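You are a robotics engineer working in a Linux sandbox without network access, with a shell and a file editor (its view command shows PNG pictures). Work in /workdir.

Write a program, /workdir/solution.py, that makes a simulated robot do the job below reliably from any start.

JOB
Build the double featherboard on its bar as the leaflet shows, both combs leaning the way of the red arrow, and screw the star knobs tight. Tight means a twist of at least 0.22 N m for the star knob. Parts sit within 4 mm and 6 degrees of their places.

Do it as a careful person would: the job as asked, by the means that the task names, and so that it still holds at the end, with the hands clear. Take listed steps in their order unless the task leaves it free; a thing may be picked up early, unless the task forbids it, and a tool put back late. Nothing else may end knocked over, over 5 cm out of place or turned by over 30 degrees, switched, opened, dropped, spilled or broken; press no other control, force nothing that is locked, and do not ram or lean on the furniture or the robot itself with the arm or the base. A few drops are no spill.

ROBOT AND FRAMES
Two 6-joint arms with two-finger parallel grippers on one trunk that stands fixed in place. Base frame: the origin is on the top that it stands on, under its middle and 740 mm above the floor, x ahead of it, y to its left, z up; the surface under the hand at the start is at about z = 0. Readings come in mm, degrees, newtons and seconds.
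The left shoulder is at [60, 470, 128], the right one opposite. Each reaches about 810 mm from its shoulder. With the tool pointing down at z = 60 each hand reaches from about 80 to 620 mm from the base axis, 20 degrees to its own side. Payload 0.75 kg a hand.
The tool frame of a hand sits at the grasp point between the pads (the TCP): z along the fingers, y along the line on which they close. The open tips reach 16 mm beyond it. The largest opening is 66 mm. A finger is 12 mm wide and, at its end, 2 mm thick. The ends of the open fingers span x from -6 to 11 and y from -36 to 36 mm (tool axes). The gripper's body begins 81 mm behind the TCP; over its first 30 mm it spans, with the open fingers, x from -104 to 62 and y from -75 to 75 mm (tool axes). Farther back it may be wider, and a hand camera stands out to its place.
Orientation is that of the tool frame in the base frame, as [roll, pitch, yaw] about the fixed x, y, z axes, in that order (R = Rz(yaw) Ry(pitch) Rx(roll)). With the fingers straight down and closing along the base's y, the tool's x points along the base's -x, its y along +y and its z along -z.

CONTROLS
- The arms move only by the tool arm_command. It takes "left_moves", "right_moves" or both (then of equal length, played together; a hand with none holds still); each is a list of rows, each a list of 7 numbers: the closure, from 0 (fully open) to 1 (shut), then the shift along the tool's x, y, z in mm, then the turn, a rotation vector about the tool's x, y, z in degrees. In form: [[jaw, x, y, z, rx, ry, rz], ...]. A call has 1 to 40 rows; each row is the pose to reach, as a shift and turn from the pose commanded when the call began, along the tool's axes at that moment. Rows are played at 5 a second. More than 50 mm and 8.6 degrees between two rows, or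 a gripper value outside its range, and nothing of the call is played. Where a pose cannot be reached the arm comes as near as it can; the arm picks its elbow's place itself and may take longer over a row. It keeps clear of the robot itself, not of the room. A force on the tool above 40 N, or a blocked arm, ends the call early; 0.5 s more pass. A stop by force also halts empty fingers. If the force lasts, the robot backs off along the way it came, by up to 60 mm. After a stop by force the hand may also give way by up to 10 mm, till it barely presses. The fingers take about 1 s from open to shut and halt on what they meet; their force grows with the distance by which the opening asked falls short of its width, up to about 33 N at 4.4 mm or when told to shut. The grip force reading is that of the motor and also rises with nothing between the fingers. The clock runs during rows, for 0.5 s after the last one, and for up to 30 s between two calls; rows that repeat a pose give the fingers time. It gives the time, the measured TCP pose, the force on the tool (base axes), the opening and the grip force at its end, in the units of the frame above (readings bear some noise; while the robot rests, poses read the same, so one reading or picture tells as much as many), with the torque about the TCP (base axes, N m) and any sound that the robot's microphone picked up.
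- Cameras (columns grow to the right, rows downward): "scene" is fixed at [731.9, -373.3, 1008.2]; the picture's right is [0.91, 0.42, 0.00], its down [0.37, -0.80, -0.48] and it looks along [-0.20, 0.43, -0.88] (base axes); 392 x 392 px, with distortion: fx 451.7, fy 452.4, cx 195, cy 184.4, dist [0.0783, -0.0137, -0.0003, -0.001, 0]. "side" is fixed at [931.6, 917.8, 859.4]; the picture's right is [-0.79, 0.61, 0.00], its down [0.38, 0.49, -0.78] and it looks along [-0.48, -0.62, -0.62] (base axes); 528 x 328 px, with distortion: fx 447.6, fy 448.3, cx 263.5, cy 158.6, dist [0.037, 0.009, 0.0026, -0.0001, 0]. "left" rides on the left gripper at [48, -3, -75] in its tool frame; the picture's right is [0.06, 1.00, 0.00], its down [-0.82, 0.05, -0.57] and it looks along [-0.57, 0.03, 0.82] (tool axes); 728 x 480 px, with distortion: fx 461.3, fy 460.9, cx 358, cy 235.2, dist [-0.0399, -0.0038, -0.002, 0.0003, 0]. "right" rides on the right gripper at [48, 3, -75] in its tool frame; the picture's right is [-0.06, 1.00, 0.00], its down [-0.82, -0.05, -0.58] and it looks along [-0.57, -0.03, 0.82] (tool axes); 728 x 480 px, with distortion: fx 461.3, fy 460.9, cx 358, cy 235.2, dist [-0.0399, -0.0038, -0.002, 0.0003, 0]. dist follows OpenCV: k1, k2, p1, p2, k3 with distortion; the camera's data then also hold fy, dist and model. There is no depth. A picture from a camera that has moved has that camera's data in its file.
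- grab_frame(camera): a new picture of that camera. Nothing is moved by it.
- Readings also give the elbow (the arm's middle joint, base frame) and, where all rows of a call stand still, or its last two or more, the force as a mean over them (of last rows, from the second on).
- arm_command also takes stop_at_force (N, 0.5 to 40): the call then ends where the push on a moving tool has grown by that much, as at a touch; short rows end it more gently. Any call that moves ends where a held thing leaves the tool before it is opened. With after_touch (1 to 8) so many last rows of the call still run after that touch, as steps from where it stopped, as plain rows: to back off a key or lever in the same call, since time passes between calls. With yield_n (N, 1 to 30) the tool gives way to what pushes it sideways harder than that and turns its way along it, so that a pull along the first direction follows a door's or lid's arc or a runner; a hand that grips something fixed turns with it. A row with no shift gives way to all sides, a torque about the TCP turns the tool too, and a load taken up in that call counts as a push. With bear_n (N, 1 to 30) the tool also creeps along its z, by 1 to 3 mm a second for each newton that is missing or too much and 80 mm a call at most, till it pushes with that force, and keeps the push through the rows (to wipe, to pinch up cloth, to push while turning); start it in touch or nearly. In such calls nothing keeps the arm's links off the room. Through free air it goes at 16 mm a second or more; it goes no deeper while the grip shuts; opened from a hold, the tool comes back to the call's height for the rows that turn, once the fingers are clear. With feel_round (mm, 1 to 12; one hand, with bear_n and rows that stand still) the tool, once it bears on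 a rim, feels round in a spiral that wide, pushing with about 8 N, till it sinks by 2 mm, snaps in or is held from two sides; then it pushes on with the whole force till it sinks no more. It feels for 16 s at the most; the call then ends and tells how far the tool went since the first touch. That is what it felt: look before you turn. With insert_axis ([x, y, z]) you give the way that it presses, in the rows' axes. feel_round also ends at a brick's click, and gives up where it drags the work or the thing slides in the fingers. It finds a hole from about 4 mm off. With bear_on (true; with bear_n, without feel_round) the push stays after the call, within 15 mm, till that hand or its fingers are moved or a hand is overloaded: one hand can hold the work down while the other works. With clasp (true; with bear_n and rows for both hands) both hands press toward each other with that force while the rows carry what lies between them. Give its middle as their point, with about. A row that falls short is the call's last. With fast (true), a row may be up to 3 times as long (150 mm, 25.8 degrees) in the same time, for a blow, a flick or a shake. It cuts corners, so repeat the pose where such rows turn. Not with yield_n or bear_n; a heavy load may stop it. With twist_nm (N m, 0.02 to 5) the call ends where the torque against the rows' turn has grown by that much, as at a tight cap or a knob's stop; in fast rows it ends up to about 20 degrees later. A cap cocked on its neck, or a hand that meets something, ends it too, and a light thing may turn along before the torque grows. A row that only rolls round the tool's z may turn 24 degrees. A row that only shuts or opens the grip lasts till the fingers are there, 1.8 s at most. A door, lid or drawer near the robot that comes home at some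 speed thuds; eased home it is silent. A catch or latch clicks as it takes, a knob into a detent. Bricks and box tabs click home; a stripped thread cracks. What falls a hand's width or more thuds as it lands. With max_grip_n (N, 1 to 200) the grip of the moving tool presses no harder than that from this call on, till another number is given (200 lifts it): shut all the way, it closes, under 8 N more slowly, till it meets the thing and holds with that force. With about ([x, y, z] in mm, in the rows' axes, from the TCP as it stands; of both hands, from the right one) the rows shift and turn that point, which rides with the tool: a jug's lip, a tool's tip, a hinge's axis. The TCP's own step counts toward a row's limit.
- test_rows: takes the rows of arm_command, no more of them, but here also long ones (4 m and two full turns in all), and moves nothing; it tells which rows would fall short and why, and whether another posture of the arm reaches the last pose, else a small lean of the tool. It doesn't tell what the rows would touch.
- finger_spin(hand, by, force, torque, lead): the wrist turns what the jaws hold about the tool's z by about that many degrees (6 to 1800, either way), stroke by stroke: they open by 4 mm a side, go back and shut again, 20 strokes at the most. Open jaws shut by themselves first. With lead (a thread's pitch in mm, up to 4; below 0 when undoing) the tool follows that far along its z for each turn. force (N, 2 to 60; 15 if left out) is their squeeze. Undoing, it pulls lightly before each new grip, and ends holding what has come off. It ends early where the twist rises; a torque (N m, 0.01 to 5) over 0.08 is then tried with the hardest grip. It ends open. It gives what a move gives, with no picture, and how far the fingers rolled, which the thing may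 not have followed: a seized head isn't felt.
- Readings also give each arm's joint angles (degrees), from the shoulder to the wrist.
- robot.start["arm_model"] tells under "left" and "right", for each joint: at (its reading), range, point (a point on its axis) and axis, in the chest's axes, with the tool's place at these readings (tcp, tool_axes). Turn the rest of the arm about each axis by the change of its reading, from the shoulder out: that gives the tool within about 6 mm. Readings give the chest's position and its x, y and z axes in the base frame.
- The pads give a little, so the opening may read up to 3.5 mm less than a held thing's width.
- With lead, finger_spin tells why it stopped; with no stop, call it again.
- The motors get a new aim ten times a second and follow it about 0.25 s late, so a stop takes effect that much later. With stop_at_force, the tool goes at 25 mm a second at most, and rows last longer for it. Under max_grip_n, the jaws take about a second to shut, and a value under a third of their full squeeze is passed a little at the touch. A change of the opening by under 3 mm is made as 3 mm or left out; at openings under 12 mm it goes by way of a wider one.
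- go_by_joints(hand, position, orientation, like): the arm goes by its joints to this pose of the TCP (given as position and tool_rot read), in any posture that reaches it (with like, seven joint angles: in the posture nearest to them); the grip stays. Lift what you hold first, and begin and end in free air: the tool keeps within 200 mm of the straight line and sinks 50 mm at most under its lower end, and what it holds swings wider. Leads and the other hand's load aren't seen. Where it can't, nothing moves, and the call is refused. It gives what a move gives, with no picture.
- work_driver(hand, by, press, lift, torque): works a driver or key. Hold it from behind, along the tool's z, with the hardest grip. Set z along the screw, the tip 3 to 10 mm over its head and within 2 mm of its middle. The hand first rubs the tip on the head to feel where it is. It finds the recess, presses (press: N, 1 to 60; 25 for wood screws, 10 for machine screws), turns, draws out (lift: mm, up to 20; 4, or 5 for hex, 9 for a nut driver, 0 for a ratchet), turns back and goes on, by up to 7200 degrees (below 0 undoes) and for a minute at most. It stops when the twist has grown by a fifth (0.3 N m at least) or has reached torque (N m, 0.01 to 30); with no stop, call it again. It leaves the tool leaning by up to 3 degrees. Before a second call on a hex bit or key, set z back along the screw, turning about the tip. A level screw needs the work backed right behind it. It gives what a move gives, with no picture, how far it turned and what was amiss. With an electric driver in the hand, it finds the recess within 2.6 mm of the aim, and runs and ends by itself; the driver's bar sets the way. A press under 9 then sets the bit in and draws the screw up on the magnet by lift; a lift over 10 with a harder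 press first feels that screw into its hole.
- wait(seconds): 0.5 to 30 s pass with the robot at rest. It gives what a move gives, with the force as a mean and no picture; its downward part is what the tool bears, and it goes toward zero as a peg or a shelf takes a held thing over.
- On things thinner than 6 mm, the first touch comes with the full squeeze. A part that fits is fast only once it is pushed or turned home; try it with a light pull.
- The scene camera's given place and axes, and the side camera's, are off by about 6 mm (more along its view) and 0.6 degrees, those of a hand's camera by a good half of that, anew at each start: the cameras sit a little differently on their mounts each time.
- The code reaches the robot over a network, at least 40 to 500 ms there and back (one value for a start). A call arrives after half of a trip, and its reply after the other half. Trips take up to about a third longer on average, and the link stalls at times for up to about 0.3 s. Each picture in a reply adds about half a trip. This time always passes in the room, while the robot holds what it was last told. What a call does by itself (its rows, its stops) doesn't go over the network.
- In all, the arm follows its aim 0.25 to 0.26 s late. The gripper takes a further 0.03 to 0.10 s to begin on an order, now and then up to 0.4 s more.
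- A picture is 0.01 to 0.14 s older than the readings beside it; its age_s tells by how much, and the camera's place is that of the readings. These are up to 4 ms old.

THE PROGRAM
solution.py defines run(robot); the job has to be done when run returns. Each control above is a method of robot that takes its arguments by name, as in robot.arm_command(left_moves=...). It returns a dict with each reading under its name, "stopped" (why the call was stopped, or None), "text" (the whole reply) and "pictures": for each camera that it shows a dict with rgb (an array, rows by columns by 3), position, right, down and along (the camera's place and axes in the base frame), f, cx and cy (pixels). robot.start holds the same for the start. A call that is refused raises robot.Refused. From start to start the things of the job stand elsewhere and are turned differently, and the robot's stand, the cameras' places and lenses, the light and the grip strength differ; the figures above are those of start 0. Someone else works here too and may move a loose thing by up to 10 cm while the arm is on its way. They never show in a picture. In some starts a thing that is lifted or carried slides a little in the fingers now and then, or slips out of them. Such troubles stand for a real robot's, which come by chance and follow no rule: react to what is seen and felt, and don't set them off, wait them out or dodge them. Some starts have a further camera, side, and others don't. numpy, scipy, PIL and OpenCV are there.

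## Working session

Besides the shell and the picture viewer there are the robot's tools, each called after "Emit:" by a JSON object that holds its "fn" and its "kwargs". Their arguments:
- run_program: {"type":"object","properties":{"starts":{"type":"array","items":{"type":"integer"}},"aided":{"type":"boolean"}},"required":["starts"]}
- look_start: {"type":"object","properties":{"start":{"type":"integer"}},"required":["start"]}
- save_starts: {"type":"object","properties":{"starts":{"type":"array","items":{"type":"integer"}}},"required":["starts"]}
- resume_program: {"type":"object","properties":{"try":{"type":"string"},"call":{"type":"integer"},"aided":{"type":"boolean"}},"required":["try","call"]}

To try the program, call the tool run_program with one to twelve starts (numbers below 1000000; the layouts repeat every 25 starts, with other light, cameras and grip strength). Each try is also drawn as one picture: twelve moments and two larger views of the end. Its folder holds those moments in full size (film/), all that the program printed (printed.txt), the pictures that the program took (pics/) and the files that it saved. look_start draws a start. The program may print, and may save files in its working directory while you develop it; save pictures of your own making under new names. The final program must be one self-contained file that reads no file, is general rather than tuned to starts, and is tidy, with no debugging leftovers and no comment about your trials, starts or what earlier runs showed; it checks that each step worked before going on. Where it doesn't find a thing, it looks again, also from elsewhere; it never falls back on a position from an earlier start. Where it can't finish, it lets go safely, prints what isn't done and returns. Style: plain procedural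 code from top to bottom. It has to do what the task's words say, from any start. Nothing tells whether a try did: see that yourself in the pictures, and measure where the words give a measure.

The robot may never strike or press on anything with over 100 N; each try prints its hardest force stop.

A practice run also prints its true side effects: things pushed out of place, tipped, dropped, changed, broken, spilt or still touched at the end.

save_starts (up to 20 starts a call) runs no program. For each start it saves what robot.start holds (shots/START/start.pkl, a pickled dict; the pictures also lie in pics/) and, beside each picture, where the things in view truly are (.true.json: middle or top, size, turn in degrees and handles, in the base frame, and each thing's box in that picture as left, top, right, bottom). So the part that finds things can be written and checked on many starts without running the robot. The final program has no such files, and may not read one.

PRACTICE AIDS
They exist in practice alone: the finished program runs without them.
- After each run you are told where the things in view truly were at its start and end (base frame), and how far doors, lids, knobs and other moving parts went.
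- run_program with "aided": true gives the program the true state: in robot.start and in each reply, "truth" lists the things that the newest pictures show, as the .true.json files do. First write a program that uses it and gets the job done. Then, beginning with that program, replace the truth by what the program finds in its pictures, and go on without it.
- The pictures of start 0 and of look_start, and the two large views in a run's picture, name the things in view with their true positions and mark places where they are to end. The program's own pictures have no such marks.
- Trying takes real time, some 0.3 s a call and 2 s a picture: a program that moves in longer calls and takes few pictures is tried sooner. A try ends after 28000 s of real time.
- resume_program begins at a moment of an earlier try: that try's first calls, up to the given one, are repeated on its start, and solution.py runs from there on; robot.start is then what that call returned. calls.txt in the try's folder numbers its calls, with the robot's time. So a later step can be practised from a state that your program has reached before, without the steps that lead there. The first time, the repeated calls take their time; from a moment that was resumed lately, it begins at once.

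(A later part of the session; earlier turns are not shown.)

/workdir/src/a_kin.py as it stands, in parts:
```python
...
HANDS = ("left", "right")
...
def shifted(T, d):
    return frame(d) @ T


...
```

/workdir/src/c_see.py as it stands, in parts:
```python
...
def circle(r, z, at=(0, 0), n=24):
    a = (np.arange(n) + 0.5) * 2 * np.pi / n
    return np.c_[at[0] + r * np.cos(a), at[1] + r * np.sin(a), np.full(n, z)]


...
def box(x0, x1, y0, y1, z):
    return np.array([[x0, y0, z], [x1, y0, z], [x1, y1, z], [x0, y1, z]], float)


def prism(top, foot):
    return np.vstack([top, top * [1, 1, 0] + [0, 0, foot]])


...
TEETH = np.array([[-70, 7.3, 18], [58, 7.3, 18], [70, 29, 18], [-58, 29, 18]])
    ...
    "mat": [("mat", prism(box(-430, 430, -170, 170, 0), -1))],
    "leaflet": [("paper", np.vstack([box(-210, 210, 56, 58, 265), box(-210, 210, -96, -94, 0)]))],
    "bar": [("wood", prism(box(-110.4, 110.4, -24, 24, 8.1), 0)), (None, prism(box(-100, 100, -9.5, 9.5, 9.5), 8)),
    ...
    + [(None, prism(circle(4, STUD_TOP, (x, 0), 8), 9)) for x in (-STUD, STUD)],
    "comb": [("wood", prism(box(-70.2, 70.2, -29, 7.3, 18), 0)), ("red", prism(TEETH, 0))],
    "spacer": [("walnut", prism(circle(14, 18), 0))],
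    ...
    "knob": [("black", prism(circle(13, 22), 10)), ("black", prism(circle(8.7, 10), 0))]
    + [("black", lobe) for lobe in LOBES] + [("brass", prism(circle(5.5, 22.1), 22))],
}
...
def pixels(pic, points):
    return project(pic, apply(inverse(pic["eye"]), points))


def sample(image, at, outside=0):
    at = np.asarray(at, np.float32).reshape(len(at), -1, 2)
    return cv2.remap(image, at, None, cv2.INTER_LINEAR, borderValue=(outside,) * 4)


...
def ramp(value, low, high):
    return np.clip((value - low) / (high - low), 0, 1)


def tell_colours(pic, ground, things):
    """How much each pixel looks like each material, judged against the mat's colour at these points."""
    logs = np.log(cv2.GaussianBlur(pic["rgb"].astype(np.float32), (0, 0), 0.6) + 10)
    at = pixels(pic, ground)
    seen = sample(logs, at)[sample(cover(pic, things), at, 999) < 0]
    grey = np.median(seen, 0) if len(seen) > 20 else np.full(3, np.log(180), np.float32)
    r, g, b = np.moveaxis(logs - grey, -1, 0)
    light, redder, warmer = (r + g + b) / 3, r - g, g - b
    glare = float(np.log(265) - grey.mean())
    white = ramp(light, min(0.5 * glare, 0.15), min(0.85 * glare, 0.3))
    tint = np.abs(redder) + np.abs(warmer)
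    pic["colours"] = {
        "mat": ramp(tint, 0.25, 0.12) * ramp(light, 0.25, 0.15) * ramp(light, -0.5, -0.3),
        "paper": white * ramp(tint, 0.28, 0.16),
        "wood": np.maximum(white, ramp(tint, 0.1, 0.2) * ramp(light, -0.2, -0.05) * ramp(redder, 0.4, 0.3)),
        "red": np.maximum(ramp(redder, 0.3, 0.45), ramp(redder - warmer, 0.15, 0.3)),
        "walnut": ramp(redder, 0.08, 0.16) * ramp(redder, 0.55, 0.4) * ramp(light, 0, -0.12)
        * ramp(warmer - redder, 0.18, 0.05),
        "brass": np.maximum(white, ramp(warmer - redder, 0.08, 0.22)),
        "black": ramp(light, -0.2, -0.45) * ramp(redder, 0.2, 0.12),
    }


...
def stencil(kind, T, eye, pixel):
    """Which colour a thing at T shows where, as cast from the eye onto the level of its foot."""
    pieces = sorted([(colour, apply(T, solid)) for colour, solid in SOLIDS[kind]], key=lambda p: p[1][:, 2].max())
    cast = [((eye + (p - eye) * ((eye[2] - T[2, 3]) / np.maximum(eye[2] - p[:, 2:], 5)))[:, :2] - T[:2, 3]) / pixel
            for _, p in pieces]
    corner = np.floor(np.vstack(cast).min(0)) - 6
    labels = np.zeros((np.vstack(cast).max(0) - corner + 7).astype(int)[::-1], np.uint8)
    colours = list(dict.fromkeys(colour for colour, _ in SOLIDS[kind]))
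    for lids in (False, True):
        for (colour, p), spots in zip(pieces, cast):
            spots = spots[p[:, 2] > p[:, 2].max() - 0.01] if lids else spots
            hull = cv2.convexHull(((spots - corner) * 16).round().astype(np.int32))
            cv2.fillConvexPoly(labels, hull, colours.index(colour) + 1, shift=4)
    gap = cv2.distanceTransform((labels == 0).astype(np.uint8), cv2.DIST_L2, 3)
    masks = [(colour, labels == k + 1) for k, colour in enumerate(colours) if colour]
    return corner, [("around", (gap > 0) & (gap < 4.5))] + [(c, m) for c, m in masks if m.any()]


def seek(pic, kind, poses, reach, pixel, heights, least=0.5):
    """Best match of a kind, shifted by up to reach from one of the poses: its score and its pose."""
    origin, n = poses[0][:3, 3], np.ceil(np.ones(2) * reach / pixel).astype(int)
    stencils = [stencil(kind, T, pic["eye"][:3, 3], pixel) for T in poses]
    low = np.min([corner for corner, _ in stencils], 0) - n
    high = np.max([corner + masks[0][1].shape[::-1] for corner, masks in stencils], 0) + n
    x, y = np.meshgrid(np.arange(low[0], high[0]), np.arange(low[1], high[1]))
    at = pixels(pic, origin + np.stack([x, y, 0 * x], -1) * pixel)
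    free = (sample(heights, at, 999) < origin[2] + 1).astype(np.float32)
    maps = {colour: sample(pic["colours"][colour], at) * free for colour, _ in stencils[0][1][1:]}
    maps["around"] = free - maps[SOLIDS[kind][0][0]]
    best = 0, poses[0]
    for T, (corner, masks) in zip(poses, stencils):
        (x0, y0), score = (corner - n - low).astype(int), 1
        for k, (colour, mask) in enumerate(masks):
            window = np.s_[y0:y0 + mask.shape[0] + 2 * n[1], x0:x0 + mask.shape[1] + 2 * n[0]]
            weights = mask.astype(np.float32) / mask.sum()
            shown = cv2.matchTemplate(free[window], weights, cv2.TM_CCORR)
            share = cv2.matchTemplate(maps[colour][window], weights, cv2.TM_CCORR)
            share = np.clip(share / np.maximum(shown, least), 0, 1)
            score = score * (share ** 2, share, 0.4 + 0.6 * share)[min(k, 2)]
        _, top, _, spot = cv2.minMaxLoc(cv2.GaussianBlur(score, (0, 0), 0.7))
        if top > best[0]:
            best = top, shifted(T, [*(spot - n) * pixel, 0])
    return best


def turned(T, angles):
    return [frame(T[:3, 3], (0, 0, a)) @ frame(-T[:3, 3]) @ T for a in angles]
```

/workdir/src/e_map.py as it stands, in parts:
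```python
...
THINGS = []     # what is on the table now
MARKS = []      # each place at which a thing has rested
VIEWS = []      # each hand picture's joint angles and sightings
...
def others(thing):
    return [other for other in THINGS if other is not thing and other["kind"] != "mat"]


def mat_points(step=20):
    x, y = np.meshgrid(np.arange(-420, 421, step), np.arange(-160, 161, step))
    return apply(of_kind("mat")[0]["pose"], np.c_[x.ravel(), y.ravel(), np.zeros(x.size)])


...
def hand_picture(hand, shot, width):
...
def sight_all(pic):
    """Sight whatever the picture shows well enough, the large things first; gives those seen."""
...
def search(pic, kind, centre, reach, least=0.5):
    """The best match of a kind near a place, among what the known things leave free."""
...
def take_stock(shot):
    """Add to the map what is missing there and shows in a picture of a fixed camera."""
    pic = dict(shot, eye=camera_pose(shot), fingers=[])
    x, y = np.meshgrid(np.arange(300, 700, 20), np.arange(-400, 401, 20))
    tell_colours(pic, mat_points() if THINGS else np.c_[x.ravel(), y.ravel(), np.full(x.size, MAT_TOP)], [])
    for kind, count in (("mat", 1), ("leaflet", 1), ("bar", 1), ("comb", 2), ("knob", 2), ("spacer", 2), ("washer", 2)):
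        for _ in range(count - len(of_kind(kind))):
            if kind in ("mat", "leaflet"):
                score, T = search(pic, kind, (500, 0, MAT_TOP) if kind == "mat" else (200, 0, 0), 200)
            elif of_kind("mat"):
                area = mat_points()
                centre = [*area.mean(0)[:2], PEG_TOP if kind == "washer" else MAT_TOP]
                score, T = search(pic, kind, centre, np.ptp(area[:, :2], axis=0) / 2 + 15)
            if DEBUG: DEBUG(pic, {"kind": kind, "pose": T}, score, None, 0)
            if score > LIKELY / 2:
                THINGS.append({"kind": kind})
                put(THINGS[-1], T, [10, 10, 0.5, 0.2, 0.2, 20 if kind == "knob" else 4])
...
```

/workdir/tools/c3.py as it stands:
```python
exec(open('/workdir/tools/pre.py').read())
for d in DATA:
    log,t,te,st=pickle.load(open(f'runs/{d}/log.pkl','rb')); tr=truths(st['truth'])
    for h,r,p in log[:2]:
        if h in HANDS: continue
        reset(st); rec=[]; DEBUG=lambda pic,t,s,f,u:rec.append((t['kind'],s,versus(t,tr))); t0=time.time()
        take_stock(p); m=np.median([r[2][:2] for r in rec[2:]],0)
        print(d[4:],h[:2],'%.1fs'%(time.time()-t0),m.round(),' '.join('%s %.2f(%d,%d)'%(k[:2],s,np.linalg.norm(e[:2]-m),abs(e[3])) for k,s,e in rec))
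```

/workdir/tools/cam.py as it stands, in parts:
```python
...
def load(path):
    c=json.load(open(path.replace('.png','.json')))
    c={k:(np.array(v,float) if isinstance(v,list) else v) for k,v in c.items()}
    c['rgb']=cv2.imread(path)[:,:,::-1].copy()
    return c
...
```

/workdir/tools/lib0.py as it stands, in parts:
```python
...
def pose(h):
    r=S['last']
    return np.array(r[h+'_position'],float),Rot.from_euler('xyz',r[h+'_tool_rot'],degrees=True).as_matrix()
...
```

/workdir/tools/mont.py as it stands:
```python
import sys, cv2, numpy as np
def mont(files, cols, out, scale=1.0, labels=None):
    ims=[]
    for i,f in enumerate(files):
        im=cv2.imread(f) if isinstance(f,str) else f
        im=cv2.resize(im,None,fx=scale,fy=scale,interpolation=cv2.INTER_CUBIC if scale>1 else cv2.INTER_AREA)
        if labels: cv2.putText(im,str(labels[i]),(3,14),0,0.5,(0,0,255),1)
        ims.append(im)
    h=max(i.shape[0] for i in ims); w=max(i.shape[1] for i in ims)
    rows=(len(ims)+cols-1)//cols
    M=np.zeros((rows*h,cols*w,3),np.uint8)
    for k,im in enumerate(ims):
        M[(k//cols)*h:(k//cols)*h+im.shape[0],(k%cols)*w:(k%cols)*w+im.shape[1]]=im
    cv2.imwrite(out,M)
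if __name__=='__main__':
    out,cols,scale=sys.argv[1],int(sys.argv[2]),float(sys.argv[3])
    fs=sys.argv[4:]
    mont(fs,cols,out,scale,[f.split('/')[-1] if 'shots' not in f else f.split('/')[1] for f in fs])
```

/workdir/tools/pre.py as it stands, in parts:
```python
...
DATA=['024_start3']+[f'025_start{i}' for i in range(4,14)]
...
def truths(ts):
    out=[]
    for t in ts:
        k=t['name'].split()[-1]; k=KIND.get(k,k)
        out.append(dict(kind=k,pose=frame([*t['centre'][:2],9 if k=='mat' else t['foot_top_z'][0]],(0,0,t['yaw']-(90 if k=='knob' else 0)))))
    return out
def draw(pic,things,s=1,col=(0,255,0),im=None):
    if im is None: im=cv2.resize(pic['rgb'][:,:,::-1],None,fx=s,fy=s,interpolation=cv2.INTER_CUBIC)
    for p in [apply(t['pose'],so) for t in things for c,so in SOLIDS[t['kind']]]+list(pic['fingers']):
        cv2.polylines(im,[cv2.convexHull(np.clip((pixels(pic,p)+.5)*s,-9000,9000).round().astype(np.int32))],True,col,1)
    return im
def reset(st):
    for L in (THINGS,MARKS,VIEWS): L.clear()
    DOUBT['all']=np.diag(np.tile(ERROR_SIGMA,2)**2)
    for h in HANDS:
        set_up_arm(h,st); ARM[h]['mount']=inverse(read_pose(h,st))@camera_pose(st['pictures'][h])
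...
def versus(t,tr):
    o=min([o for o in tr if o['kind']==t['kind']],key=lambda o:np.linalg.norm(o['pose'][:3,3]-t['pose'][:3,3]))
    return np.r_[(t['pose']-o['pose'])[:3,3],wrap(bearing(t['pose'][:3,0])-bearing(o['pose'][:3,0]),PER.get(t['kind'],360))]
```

```bash
cd /workdir; sed -i 's|weights = mask.astype(np.float32) / mask.sum()|weights = np.float32(mask / mask.sum())|' src/c_see.py; OMP_NUM_THREADS=1 python3 tools/c3.py
```

```text
start3 sc 1.4s [-22.  11.] ma 0.73(1,0) le 0.59(11,2) ba 0.67(4,0) co 0.72(2,1) co 0.44(8,2) kn 0.26(2,4) kn 0.19(4,6) sp 0.75(2,0) sp 0.67(4,0) wa 0.67(4,0) wa 0.57(0,0)
start3 si 1.4s [-9. -1.] ma 0.78(4,0) le 0.56(4,1) ba 0.66(1,0) co 0.72(4,0) co 0.39(29,0) kn 0.43(3,0) kn 0.16(3,4) sp 0.75(2,0) sp 0.75(1,0) wa 0.71(2,0) wa 0.66(1,0)
start4 sc 1.4s [ -2. -16.] ma 0.75(9,1) le 0.55(8,0) ba 0.65(5,2) co 0.44(11,1) co 0.38(17,2) kn 0.51(0,4) kn 0.21(115,18) sp 0.77(10,0) sp 0.76(2,0) wa 0.72(0,0) wa 0.46(206,0)
start4 si 1.4s [-1.  5.] ma 0.58(1,0) le 0.61(5,0) ba 0.43(1,0) co 0.27(285,137) co 0.27(211,178) kn 0.38(3,2) kn 0.29(306,4) sp 0.65(4,0) sp 0.75(2,0) wa 0.64(3,0) wa 0.55(0,0)
start5 sc 1.5s [ -1. -11.] ma 0.80(4,0) le 0.68(16,1) ba 0.64(4,0) co 0.43(8,0) co 0.44(17,0) kn 0.32(1,4) kn 0.17(6,14) sp 0.71(7,0) sp 0.77(2,0) wa 0.68(4,0) wa 0.56(10,0)
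start5 si 1.3s [5. 3.] ma 0.82(1,0) le 0.68(2,1) ba 0.68(0,0) co 0.49(11,0) co 0.47(2,2) kn 0.32(1,1) kn 0.19(85,25) sp 0.76(0,0) sp 0.77(0,0) wa 0.72(1,0) wa 0.46(208,0)
start6 sc 1.3s [-4. 15.] ma 0.80(4,0) le 0.63(1,2) ba 0.67(1,0) co 0.73(1,1) co 0.35(7,0) kn 0.35(2,0) kn 0.30(2,1) sp 0.72(3,0) sp 0.77(2,0) wa 0.65(4,0) wa 0.66(0,0)
start6 si 1.4s [ 6. -5.] ma 0.80(2,0) le 0.66(10,0) ba 0.67(1,0) co 0.71(2,0) co 0.46(4,2) kn 0.45(1,1) kn 0.21(4,1) sp 0.71(1,0) sp 0.76(3,0) wa 0.77(2,0) wa 0.58(3,0)
start7 sc 1.3s [ -6. -14.] ma 0.81(4,1) le 0.67(6,0) ba 0.65(0,0) co 0.56(2,1) co 0.52(19,0) kn 0.31(2,2) kn 0.28(2,3) sp 0.72(2,0) sp 0.76(4,0) wa 0.67(5,0) wa 0.67(3,0)
start7 si 1.3s [ 6. -6.] ma 0.81(1,0) le 0.59(3,0) ba 0.65(1,0) co 0.76(3,1) co 0.50(11,1) kn 0.48(2,1) kn 0.34(3,4) sp 0.73(3,0) sp 0.75(0,0) wa 0.72(1,0) wa 0.43(3,0)
start8 sc 1.3s [ -6. -10.] ma 0.81(5,0) le 0.52(2,0) ba 0.67(0,0) co 0.72(3,0) co 0.48(13,0) kn 0.47(3,5) kn 0.46(2,2) sp 0.68(0,0) sp 0.75(3,0) wa 0.59(1,0) wa 0.68(4,0)
start8 si 1.3s [4. 4.] ma 0.80(2,0) le 0.51(7,2) ba 0.60(1,0) co 0.69(3,2) co 0.41(30,0) kn 0.51(1,2) kn 0.31(0,1) sp 0.74(1,0) sp 0.75(0,0) wa 0.70(1,0) wa 0.60(2,0)
start9 sc 1.3s [ 2. -5.] ma 0.79(1,0) le 0.51(5,3) ba 0.69(3,0) co 0.55(4,1) co 0.45(4,4) kn 0.40(1,3) kn 0.24(1,1) sp 0.76(0,0) sp 0.77(3,0) wa 0.71(3,0) wa 0.58(1,0)
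start9 si 1.3s [-2.  2.] ma 0.79(0,0) le 0.57(7,0) ba 0.69(2,0) co 0.47(8,1) co 0.45(1,5) kn 0.34(2,0) kn 0.31(1,4) sp 0.65(5,0) sp 0.77(2,0) wa 0.66(1,0) wa 0.70(2,0)
start10 sc 1.3s [-22.   6.] ma 0.78(2,0) le 0.61(5,1) ba 0.59(2,1) co 0.63(4,0) co 0.33(6,0) kn 0.41(3,0) kn 0.39(1,2) sp 0.74(1,0) sp 0.78(1,0) wa 0.71(1,0) wa 0.69(0,0)
start10 si 1.4s [3. 1.] ma 0.82(3,0) le 0.65(5,0) ba 0.62(0,0) co 0.67(3,0) co 0.34(2,1) kn 0.32(1,1) kn 0.33(2,5) sp 0.69(1,0) sp 0.79(0,0) wa 0.75(0,0) wa 0.58(4,0)
start11 sc 1.3s [-9.  2.] ma 0.81(1,0) le 0.55(2,3) ba 0.61(0,0) co 0.66(1,2) co 0.47(9,1) kn 0.50(0,3) kn 0.25(2,4) sp 0.74(3,0) sp 0.78(1,0) wa 0.70(2,0) wa 0.59(3,0)
start11 si 1.4s [ 2. -2.] ma 0.82(3,0) le 0.61(3,0) ba 0.65(1,0) co 0.60(2,0) co 0.49(6,0) kn 0.42(0,6) kn 0.31(2,3) sp 0.70(1,0) sp 0.79(0,0) wa 0.67(1,0) wa 0.64(3,0)
start12 sc 1.4s [-3. -1.] ma 0.80(3,0) le 0.58(14,2) ba 0.65(1,0) co 0.57(2,1) co 0.31(10,0) kn 0.50(1,0) kn 0.31(2,10) sp 0.75(4,0) sp 0.78(0,0) wa 0.73(0,0) wa 0.60(5,0)
start12 si 1.4s [ 5. 17.] ma 0.81(2,0) le 0.54(3,1) ba 0.54(1,0) co 0.54(8,0) co 0.29(4,0) kn 0.30(2,2) kn 0.21(5,4) sp 0.65(2,0) sp 0.65(3,0) wa 0.63(0,0) wa 0.43(7,0)
start13 sc 1.4s [ -0. -19.] ma 0.72(4,0) le 0.54(28,12) ba 0.61(3,0) co 0.38(14,0) co 0.41(29,2) kn 0.28(0,3) kn 0.27(2,2) sp 0.77(4,0) sp 0.78(4,0) wa 0.72(5,0) wa 0.58(3,0)
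start13 si 1.4s [-13.   2.] ma 0.80(2,0) le 0.69(13,1) ba 0.67(2,0) co 0.49(7,0) co 0.54(8,0) kn 0.34(0,3) kn 0.31(0,2) sp 0.75(3,0) sp 0.78(0,0) wa 0.71(2,0) wa 0.70(2,0)
```

```bash
cd /workdir; cat > tools/c4.py <<'E'
exec(open('/workdir/tools/pre.py').read())
ims=[]
for d,k in (('025_start4',0),('025_start4',1),('025_start13',0)):
    log,t,te,st=pickle.load(open(f'runs/{d}/log.pkl','rb')); reset(st); P=[]
    DEBUG=lambda pic,t,s,f,u:P.append(pic); take_stock(log[k][2]); pic=P[-1]; C=pic['colours']
    at=pixels(pic,mat_points()); x0,y0=np.maximum(at.min(0)-15,0).astype(int); x1,y1=(at.max(0)+15).astype(int)
    for im in (draw(pic,THINGS),np.dstack([C['black'],C['wood'],C['red']])*255,np.dstack([C['mat'],C['brass'],C['walnut']])*255):
        ims.append(im.astype(np.uint8)[y0:y1,x0:x1])
mont(ims,3,'view/m.png',1.5)
E
python3 tools/c4.py
```

```text
(no output)
```

View /workdir/view/m.png

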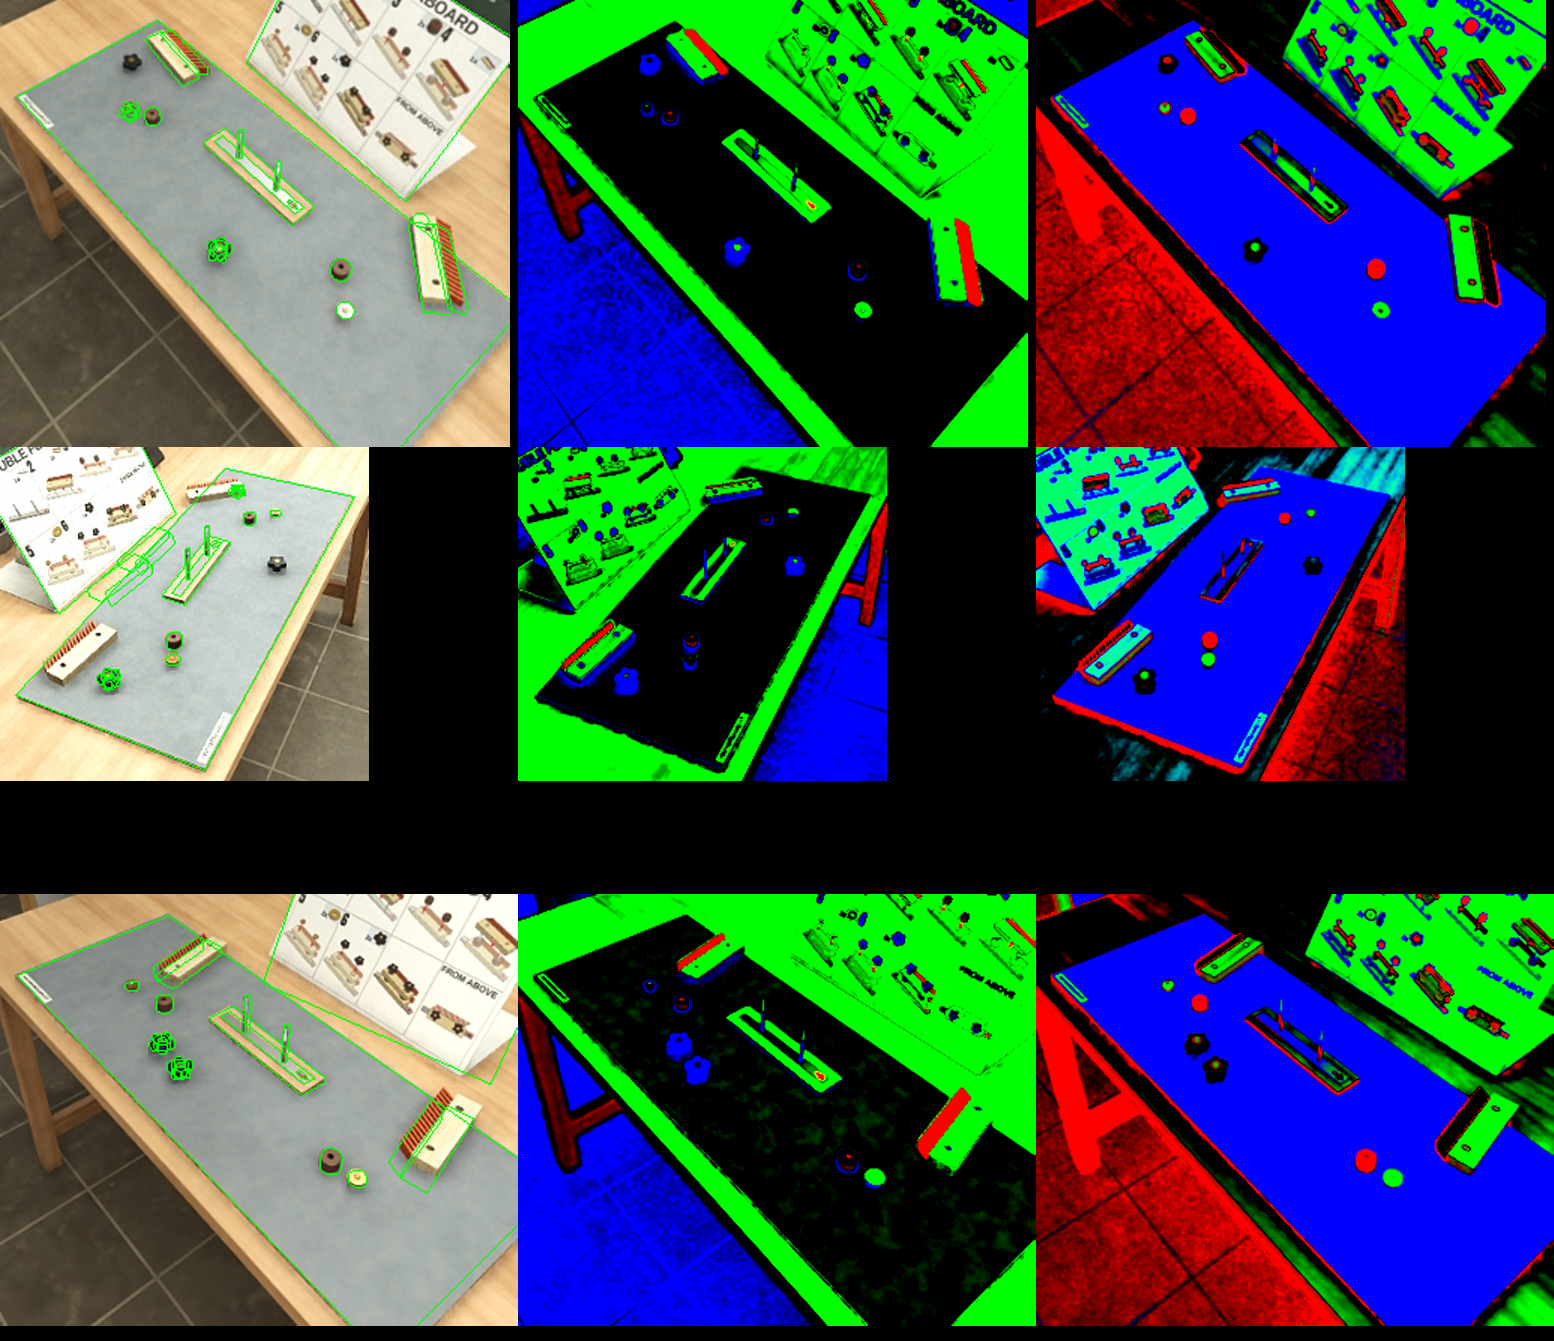

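```bash
cd /workdir; python3 - <<'E'
s=open('/workdir/src/c_see.py').read()
s=s.replace('''box(-210, 210, -96, -94, 0)]))],''','''box(-210, 210, -96, -94, 0)])),
                (None, prism(box(-210, 210, -96, 96, 1), 0))],''')
s=s.replace('''[("wood", prism(box(-70.2, 70.2, -29, 7.3, 18), 0)), ("red", prism(TEETH, 0))]''','''[("red", prism(TEETH, 0)), ("ash", prism(box(-70.2, 70.2, -29, 7.3, 18), 0))]''')
s=s.replace('''        "red": np.maximum''','''        "ash": ramp(light, min(0.3 * glare, 0.05), min(0.6 * glare, 0.2)) * ramp(redder, 0.19, 0.13),
        "red": np.maximum''')
s=s.replace('"black": ramp(light, -0.2, -0.45) * ramp(redder, 0.2, 0.12)','"black": ramp(light, -0.15, -0.65) * ramp(redder, 0.22, 0.13)')
s=s.replace('ramp(redder, 0.3, 0.45), ramp(redder - warmer, 0.15, 0.3)','ramp(redder, 0.25, 0.45), ramp(redder - warmer, 0.1, 0.3)')
a=s.index('    for lids in (False, True):'); b=s.index('def turned')
s=s[:a]+'''    for lids in (False, True):
        for (colour, p), spots in zip(pieces, cast):
            spots = spots[p[:, 2] > p[:, 2].max() - 0.01] if lids else spots
            shaded = colour in ("wood", "ash") and not lids
            if colour or not lids:
                hull = cv2.convexHull(((spots - corner) * 16).round().astype(np.int32))
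                cv2.fillConvexPoly(labels, hull, 99 if shaded else colours.index(colour) + 1, shift=4)
    gap = cv2.distanceTransform((labels != 1).astype(np.uint8), cv2.DIST_L2, 3)
    around = (labels == 0) & (gap < 5)
    masks = [(colours[0], around)] + [(colour, labels == k + 1) for k, colour in enumerate(colours) if colour]
    if kind in ("knob", "spacer", "washer"):
        masks.append(("mat", around))
    return corner, [(colour, np.float32(mask / mask.sum())) for colour, mask in masks if mask.any()]


def seek(pic, kind, poses, reach, pixel, heights, least=0.5):
    """Best match of a kind, shifted by up to reach from one of the poses: its score and its pose."""
    origin, n = poses[0][:3, 3], np.ceil(np.ones(2) * reach / pixel).astype(int)
    stencils = [stencil(kind, T, pic["eye"][:3, 3], pixel) for T in poses]
    low = np.min([corner for corner, _ in stencils], 0) - n
    high = np.max([corner + masks[0][1].shape[::-1] for corner, masks in stencils], 0) + n
    x, y = np.meshgrid(np.arange(low[0], high[0]), np.arange(low[1], high[1]))
    at = pixels(pic, origin + np.stack([x, y, 0 * x], -1) * pixel)
    free = np.float32(sample(heights, at, 999) < origin[2] + 1)
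    wanted = {colour for _, masks in stencils for colour, _ in masks}
    maps = {colour: sample(pic["colours"][colour], at) * free for colour in wanted}
    best = 0, poses[0]
    for T, (corner, masks) in zip(poses, stencils):
        (x0, y0), (rows, columns) = (corner - n - low).astype(int), masks[0][1].shape + 2 * n[::-1]
        window = np.s_[y0:y0 + rows, x0:x0 + columns]
        shown = [cv2.matchTemplate(free[window], weights, cv2.TM_CCORR) for _, weights in masks]
        shares = [cv2.matchTemplate(maps[colour][window], weights, cv2.TM_CCORR) / np.maximum(part, least)
                  for (colour, weights), part in zip(masks, shown)]
        score = (shares[1] - shares[0]) * np.minimum(shown[0] / least, 1)
        for share in shares[2:]:
            score *= 0.4 + 0.6 * np.minimum(1.3 * share, 1)
        _, top, _, spot = cv2.minMaxLoc(cv2.GaussianBlur(score, (0, 0), 0.7))
        if top > best[0]:
            best = top, shifted(T, [*(spot - n) * pixel, 0])
    return best


'''+s[b:]
open('/workdir/src/c_see.py','w').write(s)
E
OMP_NUM_THREADS=1 python3 tools/c3.py
```

```text
start3 sc 1.4s [-22.  11.] ma 0.80(0,0) le 0.61(11,2) ba 0.67(2,0) co 0.84(4,1) co 0.83(4,0) kn 0.42(2,1) kn 0.22(5,2) sp 0.76(2,0) sp 0.67(4,0) wa 0.65(5,0) wa 0.56(1,0)
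start3 si 1.4s [-9. -1.] ma 0.82(1,0) le 0.63(5,1) ba 0.66(1,0) co 0.86(2,0) co 0.80(1,1) kn 0.68(3,0) kn 0.24(0,0) sp 0.77(1,0) sp 0.76(2,0) wa 0.62(1,0) wa 0.72(2,0)
start4 sc 1.3s [ -8. -17.] ma 0.80(1,1) le 0.64(7,0) ba 0.78(0,2) co 0.85(10,1) co 0.79(8,2) kn 0.65(5,1) kn 0.26(9,0) sp 0.79(5,0) sp 0.76(6,0) wa 0.75(6,0) wa 0.45(5,0)
start4 si 1.4s [1. 5.] ma 0.70(4,0) le 0.61(3,0) ba 0.46(2,0) co 0.59(3,1) co 0.25(4,3) kn 0.59(3,1) kn 0.30(0,1) sp 0.66(4,0) sp 0.77(0,0) wa 0.63(1,0) wa 0.55(2,0)
start5 sc 1.3s [  0. -11.] ma 0.81(5,0) le 0.69(2,3) ba 0.74(3,0) co 0.83(4,1) co 0.82(8,0) kn 0.57(2,3) kn 0.19(5,8) sp 0.71(6,0) sp 0.79(2,0) wa 0.70(4,0) wa 0.56(10,0)
start5 si 1.3s [5. 3.] ma 0.84(0,0) le 0.71(2,1) ba 0.69(1,0) co 0.86(2,1) co 0.82(3,1) kn 0.46(1,1) kn 0.29(1,0) sp 0.79(0,0) sp 0.78(0,0) wa 0.73(1,0) wa 0.57(0,0)
start6 sc 1.3s [-4. 14.] ma 0.82(4,0) le 0.65(4,0) ba 0.68(2,0) co 0.86(1,0) co 0.87(6,0) kn 0.48(2,1) kn 0.52(0,0) sp 0.72(3,0) sp 0.78(2,0) wa 0.66(2,0) wa 0.63(1,0)
start6 si 1.4s [ 5. -4.] ma 0.82(3,0) le 0.67(7,0) ba 0.64(4,0) co 0.88(1,0) co 0.84(5,0) kn 0.66(0,1) kn 0.29(3,0) sp 0.72(2,0) sp 0.77(2,0) wa 0.80(1,0) wa 0.51(3,0)
start7 sc 1.3s [ -4. -14.] ma 0.82(2,1) le 0.68(5,0) ba 0.72(0,0) co 0.85(4,0) co 0.79(5,0) kn 0.53(1,2) kn 0.42(4,1) sp 0.72(4,0) sp 0.77(2,0) wa 0.72(4,0) wa 0.68(4,0)
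start7 si 1.3s [ 6. -6.] ma 0.83(0,0) le 0.67(3,0) ba 0.65(1,0) co 0.86(1,1) co 0.77(2,1) kn 0.49(2,1) kn 0.46(2,1) sp 0.74(4,0) sp 0.76(0,0) wa 0.79(0,0) wa 0.42(1,0)
start8 sc 1.3s [ -6. -10.] ma 0.81(5,0) le 0.56(2,0) ba 0.76(0,0) co 0.85(4,0) co 0.84(1,0) kn 0.41(2,5) kn 0.50(3,2) sp 0.69(0,0) sp 0.75(3,0) wa 0.64(2,0) wa 0.66(4,0)
start8 si 1.3s [4. 3.] ma 0.80(1,0) le 0.57(7,0) ba 0.75(0,0) co 0.86(4,0) co 0.85(1,0) kn 0.56(2,4) kn 0.41(0,1) sp 0.76(1,0) sp 0.76(0,0) wa 0.71(1,0) wa 0.55(1,0)
start9 sc 1.3s [ 0. -5.] ma 0.82(3,0) le 0.59(3,2) ba 0.84(2,0) co 0.86(0,0) co 0.81(0,0) kn 0.64(3,0) kn 0.27(2,1) sp 0.77(2,0) sp 0.78(1,0) wa 0.73(1,0) wa 0.58(3,0)
start9 si 1.3s [-2.  3.] ma 0.82(0,0) le 0.59(1,0) ba 0.78(1,0) co 0.79(3,0) co 0.77(1,0) kn 0.58(4,0) kn 0.52(4,4) sp 0.66(3,0) sp 0.79(2,0) wa 0.62(0,0) wa 0.71(2,0)
start10 sc 1.3s [-22.   6.] ma 0.82(1,0) le 0.68(10,1) ba 0.80(2,0) co 0.82(1,0) co 0.86(0,0) kn 0.66(3,1) kn 0.63(1,2) sp 0.78(1,0) sp 0.79(1,0) wa 0.74(1,0) wa 0.67(1,0)
start10 si 1.4s [4. 1.] ma 0.83(2,0) le 0.66(5,0) ba 0.63(2,0) co 0.82(0,0) co 0.88(0,1) kn 0.52(1,0) kn 0.50(1,1) sp 0.69(1,0) sp 0.80(1,0) wa 0.70(1,0) wa 0.56(3,0)
start11 sc 1.4s [-8.  4.] ma 0.83(1,0) le 0.62(3,2) ba 0.71(1,0) co 0.87(2,0) co 0.80(0,0) kn 0.68(0,0) kn 0.27(1,4) sp 0.77(2,0) sp 0.79(3,0) wa 0.71(3,0) wa 0.59(2,0)
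start11 si 1.4s [ 2. -3.] ma 0.83(2,0) le 0.62(3,0) ba 0.64(1,0) co 0.83(3,0) co 0.76(2,0) kn 0.48(1,3) kn 0.47(1,0) sp 0.71(2,0) sp 0.80(0,0) wa 0.71(0,0) wa 0.62(2,0)
start12 sc 1.5s [-2. -1.] ma 0.82(3,0) le 0.64(11,2) ba 0.64(3,0) co 0.88(0,0) co 0.83(5,0) kn 0.72(1,0) kn 0.32(1,10) sp 0.78(3,0) sp 0.80(1,0) wa 0.78(0,0) wa 0.53(4,0)
start12 si 1.4s [ 5. 17.] ma 0.82(2,0) le 0.55(3,1) ba 0.58(0,0) co 0.83(2,1) co 0.76(3,1) kn 0.38(3,6) kn 0.18(5,16) sp 0.66(2,0) sp 0.66(3,0) wa 0.64(1,0) wa 0.39(7,0)
start13 sc 1.5s [ -1. -19.] ma 0.80(4,0) le 0.69(9,0) ba 0.62(2,0) co 0.86(3,0) co 0.77(6,0) kn 0.48(1,0) kn 0.45(1,0) sp 0.78(4,0) sp 0.79(4,0) wa 0.81(5,0) wa 0.58(3,0)
start13 si 1.4s [-13.   1.] ma 0.82(2,0) le 0.70(14,1) ba 0.64(3,0) co 0.84(1,0) co 0.88(2,1) kn 0.54(1,4) kn 0.55(1,0) sp 0.76(2,0) sp 0.79(0,0) wa 0.70(0,0) wa 0.71(2,0)
```

```bash
cd /workdir; cat > tools/c5.py <<'E'
exec(open('/workdir/tools/pre.py').read())
R={}
for d in DATA:
    log,t,te,st=pickle.load(open(f'runs/{d}/log.pkl','rb')); tr=truths(st['truth'])
    for h,r,p in log[:2]:
        if h in HANDS: continue
        reset(st); rec=[]; DEBUG=lambda pic,t,s,f,u:rec.append((t['kind'],s,versus(t,tr),pic))
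        take_stock(p); pic=rec[-1][3]; ALL=list(THINGS); area=mat_points(); order=['mat','leaflet','bar','comb','spacer','knob','washer']
        for k in order[3:]:
            THINGS[:]=[t for t in ALL if order.index(t['kind'])<=order.index(k)]
            s,T=search(pic,k,[*area.mean(0)[:2],19 if k=='washer' else 9],np.ptp(area[:,:2],axis=0)/2+15)
            R.setdefault(k,[]).append((min(r[1] for r in rec if r[0]==k),s))
for k in R: print(k,'\n',np.array(R[k]).T)
E
sed -i 's/("comb", 2), ("knob", 2), ("spacer", 2), ("washer", 2)/("comb", 2), ("spacer", 2), ("knob", 2), ("washer", 2)/' src/e_map.py
OMP_NUM_THREADS=1 python3 tools/c5.py
```

```text
comb 
 [[0.83 0.8  0.79 0.25 0.82 0.82 0.86 0.84 0.79 0.77 0.84 0.85 0.81 0.77 0.82 0.82 0.8  0.76 0.83 0.76 0.77 0.84]
 [0.03 0.04 0.15 0.1  0.06 0.05 0.03 0.02 0.11 0.04 0.04 0.06 0.03 0.01 0.04 0.03 0.04 0.05 0.05 0.03 0.04 0.04]]
spacer 
 [[0.67 0.76 0.76 0.66 0.71 0.78 0.72 0.72 0.72 0.74 0.69 0.76 0.77 0.66 0.78 0.69 0.77 0.71 0.78 0.66 0.78 0.76]
 [0.22 0.17 0.17 0.35 0.2  0.21 0.17 0.26 0.33 0.16 0.25 0.22 0.17 0.15 0.17 0.34 0.18 0.21 0.32 0.27 0.17 0.18]]
knob 
 [[0.22 0.24 0.26 0.3  0.19 0.29 0.48 0.29 0.42 0.46 0.41 0.41 0.27 0.52 0.63 0.5  0.27 0.47 0.32 0.18 0.45 0.54]
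 [0.2  0.13 0.18 0.18 0.16 0.17 0.23 0.13 0.2  0.16 0.17 0.21 0.18 0.13 0.2  0.24 0.19 0.18 0.11 0.14 0.18 0.25]]
washer 
 [[0.56 0.62 0.45 0.55 0.56 0.57 0.63 0.51 0.68 0.42 0.64 0.55 0.58 0.62 0.67 0.56 0.59 0.62 0.53 0.39 0.58 0.7 ]
 [0.31 0.27 0.31 0.43 0.42 0.35 0.32 0.33 0.39 0.3  0.38 0.34 0.37 0.4  0.36 0.5  0.35 0.39 0.35 0.19 0.3  0.16]]
```

```bash
cd /workdir; python3 - <<'E'
s=open('/workdir/src/c_see.py').read()
s=s.replace('"black": ramp(light, -0.15, -0.65) * ramp(redder, 0.22, 0.13),','"black": ramp(light, -0.15, -0.65) * ramp(tint, 0.4, 0.24),\n        "warm": np.maximum(white, ramp(warmer, 0.08, 0.22)),')
s=s.replace('[("brass", prism(circle(5.5, 22.1), 22))]','[("warm", prism(circle(5.5, 22.1), 22))]')
s=s.replace('* ramp(light, -0.5, -0.3),','* ramp(light, -0.7, -0.4),')
s=s.replace('''    if kind in ("knob", "spacer", "washer"):
        masks.append(("mat", around))''','''    masks += [("mat", around)] * {"knob": 1, "spacer": 1, "washer": 2}.get(kind, 0)''')
open('/workdir/src/c_see.py','w').write(s)
E
OMP_NUM_THREADS=1 python3 tools/c5.py
```

```text
comb 
 [[0.83 0.8  0.79 0.25 0.82 0.82 0.86 0.84 0.79 0.77 0.84 0.85 0.81 0.77 0.82 0.82 0.8  0.76 0.83 0.76 0.77 0.84]
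 [0.03 0.04 0.15 0.1  0.06 0.05 0.03 0.02 0.11 0.04 0.04 0.06 0.03 0.01 0.04 0.03 0.04 0.05 0.05 0.03 0.04 0.04]]
spacer 
 [[0.67 0.76 0.76 0.66 0.71 0.78 0.72 0.72 0.72 0.74 0.69 0.76 0.77 0.66 0.78 0.69 0.77 0.71 0.78 0.66 0.78 0.77]
 [0.22 0.17 0.18 0.35 0.21 0.21 0.17 0.26 0.33 0.16 0.3  0.23 0.17 0.15 0.17 0.34 0.19 0.21 0.33 0.27 0.17 0.18]]
knob 
 [[0.31 0.6  0.56 0.46 0.19 0.55 0.49 0.63 0.57 0.52 0.44 0.55 0.29 0.55 0.61 0.55 0.27 0.49 0.48 0.35 0.62 0.52]
 [0.17 0.1  0.14 0.13 0.15 0.12 0.19 0.09 0.18 0.13 0.16 0.17 0.14 0.13 0.16 0.22 0.13 0.17 0.08 0.1  0.11 0.22]]
washer 
 [[0.57 0.6  0.45 0.55 0.56 0.57 0.62 0.44 0.68 0.43 0.61 0.56 0.59 0.57 0.7  0.55 0.6  0.62 0.47 0.38 0.59 0.67]
 [0.29 0.25 0.28 0.42 0.36 0.33 0.3  0.29 0.38 0.28 0.34 0.32 0.36 0.37 0.33 0.5  0.32 0.37 0.32 0.16 0.29 0.1 ]]
```

```bash
cd /workdir; cat > tools/c6.py <<'E'
exec(open('/workdir/tools/pre.py').read())
ims=[];lab=[]
def crop(pic,T,k,s):
    x,y=pixels(pic,T[:3,3]+[0,0,10]).round().astype(int); C=pic['colours']
    for im in (pic['rgb'][:,:,::-1],np.dstack([C['black'],C['warm' if k=='knob' else 'brass'],C['mat']*.5])*255):
        ims.append(np.pad(im.astype(np.uint8),((16,16),(16,16),(0,0)))[y:y+32,x:x+32]); lab.append('%s %.2f'%(k,s))
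for d,k in (('024_start3',0),('025_start5',0),('025_start9',0),('025_start11',0),('025_start10',1),('025_start4',1)):
    log,t,te,st=pickle.load(open(f'runs/{d}/log.pkl','rb')); reset(st); rec=[]
    DEBUG=lambda pic,t,s,f,u:rec.append((s,t['kind'],t['pose'],pic)); take_stock(log[k][2]); pic=rec[-1][3]; area=mat_points()
    for kind in('knob','washer'):
        s,_,T,_=min(r for r in rec if r[1]==kind); crop(pic,T,kind,s)
    s,T=search(pic,'washer',[*area.mean(0)[:2],19],np.ptp(area[:,:2],axis=0)/2+15); crop(pic,T,'false',s)
mont(ims,12,'view/m.png',4,lab)
E
python3 tools/c6.py
```

```text
(no output)
```

View /workdir/view/m.png

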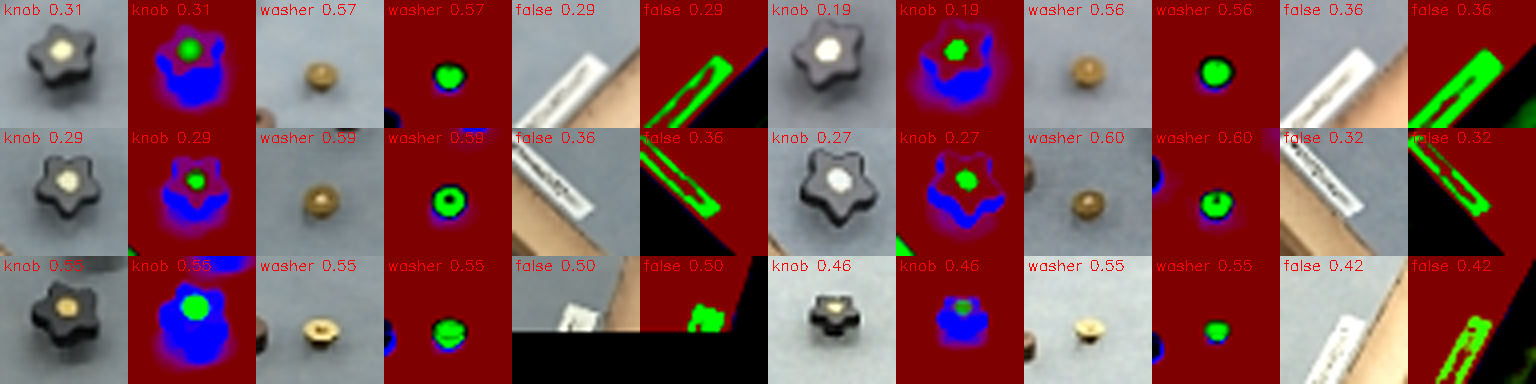

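```bash
cd /workdir; sed -i 's/("spacer", 2), ("knob", 2), ("washer", 2)/("spacer", 2), ("washer", 2), ("knob", 2)/' src/e_map.py; sed -i "s/'spacer','knob','washer'\]/'spacer','washer','knob']/" tools/c5.py; sed -i 's/"black": ramp(light, -0.15, -0.65)/"black": ramp(light, -0.1, -0.55)/' src/c_see.py; OMP_NUM_THREADS=1 python3 tools/c5.py | tail -6
cat > tools/c7.py <<'E'
exec(open('/workdir/tools/pre.py').read())
def job(d,verbose=False):
    global DEBUG
    log,t,te,st=pickle.load(open(f'runs/{d}/log.pkl','rb')); tr=truths(st['truth']); reset(st); DEBUG=None
    take_stock(log[0][2]); t0=time.time(); n0=len(MARKS); ims=[]
    for k,(h,r,p) in enumerate(log):
        if h not in HANDS: continue
        rec=[]; DEBUG=lambda pic,t,s,f,u:rec.append('%s %.2f %.2f %d'%(t['kind'][:2],s,f['share'],u))
        pic=hand_picture(h,p,66); seen=sight_all(pic)
        if verbose: print(k,h,' | '.join(rec)); ims.append(draw(pic,others(None)[1:]))
    if verbose: mont(ims,5,'view/m.png',.5)
    E=np.array([versus(t,tr) for t in THINGS[2:]]); m=np.median(E,0)
    return '%s %.1fs new marks %d sightings %d shift %s worst %s'%(d,time.time()-t0,len(MARKS)-n0,sum(len(v['seen']) for v in VIEWS),m,np.abs(E-m).max(0))
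if len(sys.argv)>1: print(job(sys.argv[1],True))
else:
    from multiprocessing import Pool
    for r in Pool(2).imap(job,DATA): print(r)
E
OMP_NUM_THREADS=1 python3 tools/c7.py 024_start3
```

```text
washer 
 [[0.57 0.6  0.45 0.55 0.56 0.57 0.62 0.44 0.68 0.43 0.61 0.56 0.59 0.57 0.7  0.55 0.6  0.62 0.47 0.38 0.59 0.67]
 [0.29 0.25 0.28 0.42 0.36 0.33 0.3  0.26 0.38 0.28 0.34 0.32 0.36 0.37 0.33 0.5  0.32 0.37 0.32 0.16 0.29 0.17]]
knob 
 [[0.32 0.53 0.48 0.46 0.17 0.47 0.48 0.59 0.52 0.59 0.48 0.53 0.31 0.5  0.56 0.5  0.3  0.48 0.47 0.35 0.55 0.45]
 [0.18 0.11 0.1  0.19 0.15 0.11 0.19 0.05 0.16 0.08 0.14 0.11 0.15 0.12 0.16 0.21 0.08 0.15 0.11 0.06 0.13 0.2 ]]
2 left co 0.79 0.96 8
3 left ba 0.46 0.85 8 | wa 0.78 0.65 30
4 left 
5 left kn 0.59 0.81 4
6 left kn 0.52 0.86 1
7 left 
8 left ba 0.66 0.90 5 | sp 0.87 0.98 7
9 left sp 0.87 0.97 7
10 left kn 0.57 0.81 8 | sp 0.88 0.97 4
11 right co 0.67 0.96 2 | kn 0.52 0.89 5 | sp 0.84 0.97 1 | wa 0.85 0.73 13
12 right co 0.40 0.57 2 | kn 0.47 0.82 86 | sp 0.86 0.96 73
13 right co 0.68 0.73 12 | kn 0.54 0.77 69
14 right kn 0.56 0.76 77
15 right 
16 right kn 0.75 0.82 37
17 right sp 0.75 0.90 24
18 right 
19 right sp 0.89 0.98 19
024_start3 1.9s new marks 5 sightings 22 shift [-10.95   6.58   0.07  -0.  ] worst [11.3   5.67  0.57  3.78]
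```

```bash
cd /workdir; cat >> tools/pre.py <<'E'
REC=[]
def trace():
    global seek,fit_edges,surprise,sight
    s0,f0,u0,g0=seek,fit_edges,surprise,sight
    def sight(pic,t,*a,**k):
        REC.append([t['kind'][:2]]); r=g0(pic,t,*a,**k)
        if len(REC[-1])==1: REC.pop()
        elif not r: REC[-1].append('X')
        return r
    def seek(*a,**k):
        r=s0(*a,**k); REC and REC[-1].append('r%d s%.2f'%(np.max(a[3]),r[0])); return r
    def fit_edges(*a,**k):
        r=f0(*a,**k); REC and REC[-1].append('f%.2f'%(r['share'] if r else -1)); return r
    def surprise(*a):
        r=u0(*a); REC and REC[-1].append('u%d'%r); return r
def flush():
    s=' | '.join(' '.join(r) for r in REC); REC.clear(); return s
E
sed -i '/if DEBUG: DEBUG(pic, thing, score/d' src/e_map.py
python3 - <<'E'
s=open('/workdir/tools/c7.py').read()
s=s.replace("        rec=[]; DEBUG=lambda pic,t,s,f,u:rec.append('%s %.2f %.2f %d'%(t['kind'][:2],s,f['share'],u))\n","").replace("' | '.join(rec)","flush()").replace("if len(sys.argv)>1: print","if len(sys.argv)>1: trace(); print")
open('/workdir/tools/c7.py','w').write(s)
E
OMP_NUM_THREADS=1 python3 tools/c7.py 024_start3
```

```text
2 left co r75 s0.79 f0.96 u8
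3 left co r18 s0.59 f0.46 X | ba r53 s0.46 f0.85 u8 | wa r40 s0.78 f0.65 u30 X
4 left co r15 s0.52 f0.54 X
5 left kn r42 s0.59 f0.81 u4
6 left ba r24 s0.11 X | kn r17 s0.52 f0.86 u1
7 left ba r12 s0.00 X
8 left ba r18 s0.66 f0.90 u5 | sp r38 s0.87 f0.98 u7
9 left ba r10 s0.00 X | sp r39 s0.87 f0.97 u7
10 left ba r9 s0.00 X | kn r9 s0.57 f0.81 u8 | sp r9 s0.88 f0.97 u4
11 right co r80 s0.67 f0.96 u2 | kn r44 s0.52 f0.89 u5 | sp r31 s0.84 f0.97 u1 | wa r36 s0.85 f0.73 u13
12 right co r15 s0.40 f0.57 u2 | kn r7 s0.47 f0.82 u86 | sp r7 s0.86 f0.96 u73
13 right co r12 s0.68 f0.73 u12 | ba r16 s0.30 X | kn r7 s0.54 f0.77 u69
14 right kn r11 s0.56 f0.76 u77
15 right ba r14 s0.27 X
16 right ba r15 s0.00 X | kn r15 s0.75 f0.82 u37
17 right ba r13 s0.00 X | sp r17 s0.75 f0.90 u24
18 right ba r12 s0.00 X
19 right ba r12 s0.00 X | sp r9 s0.89 f0.98 u19
024_start3 1.8s new marks 5 sightings 22 shift [-10.95   6.58   0.07  -0.  ] worst [11.3   5.67  0.57  3.78]
```

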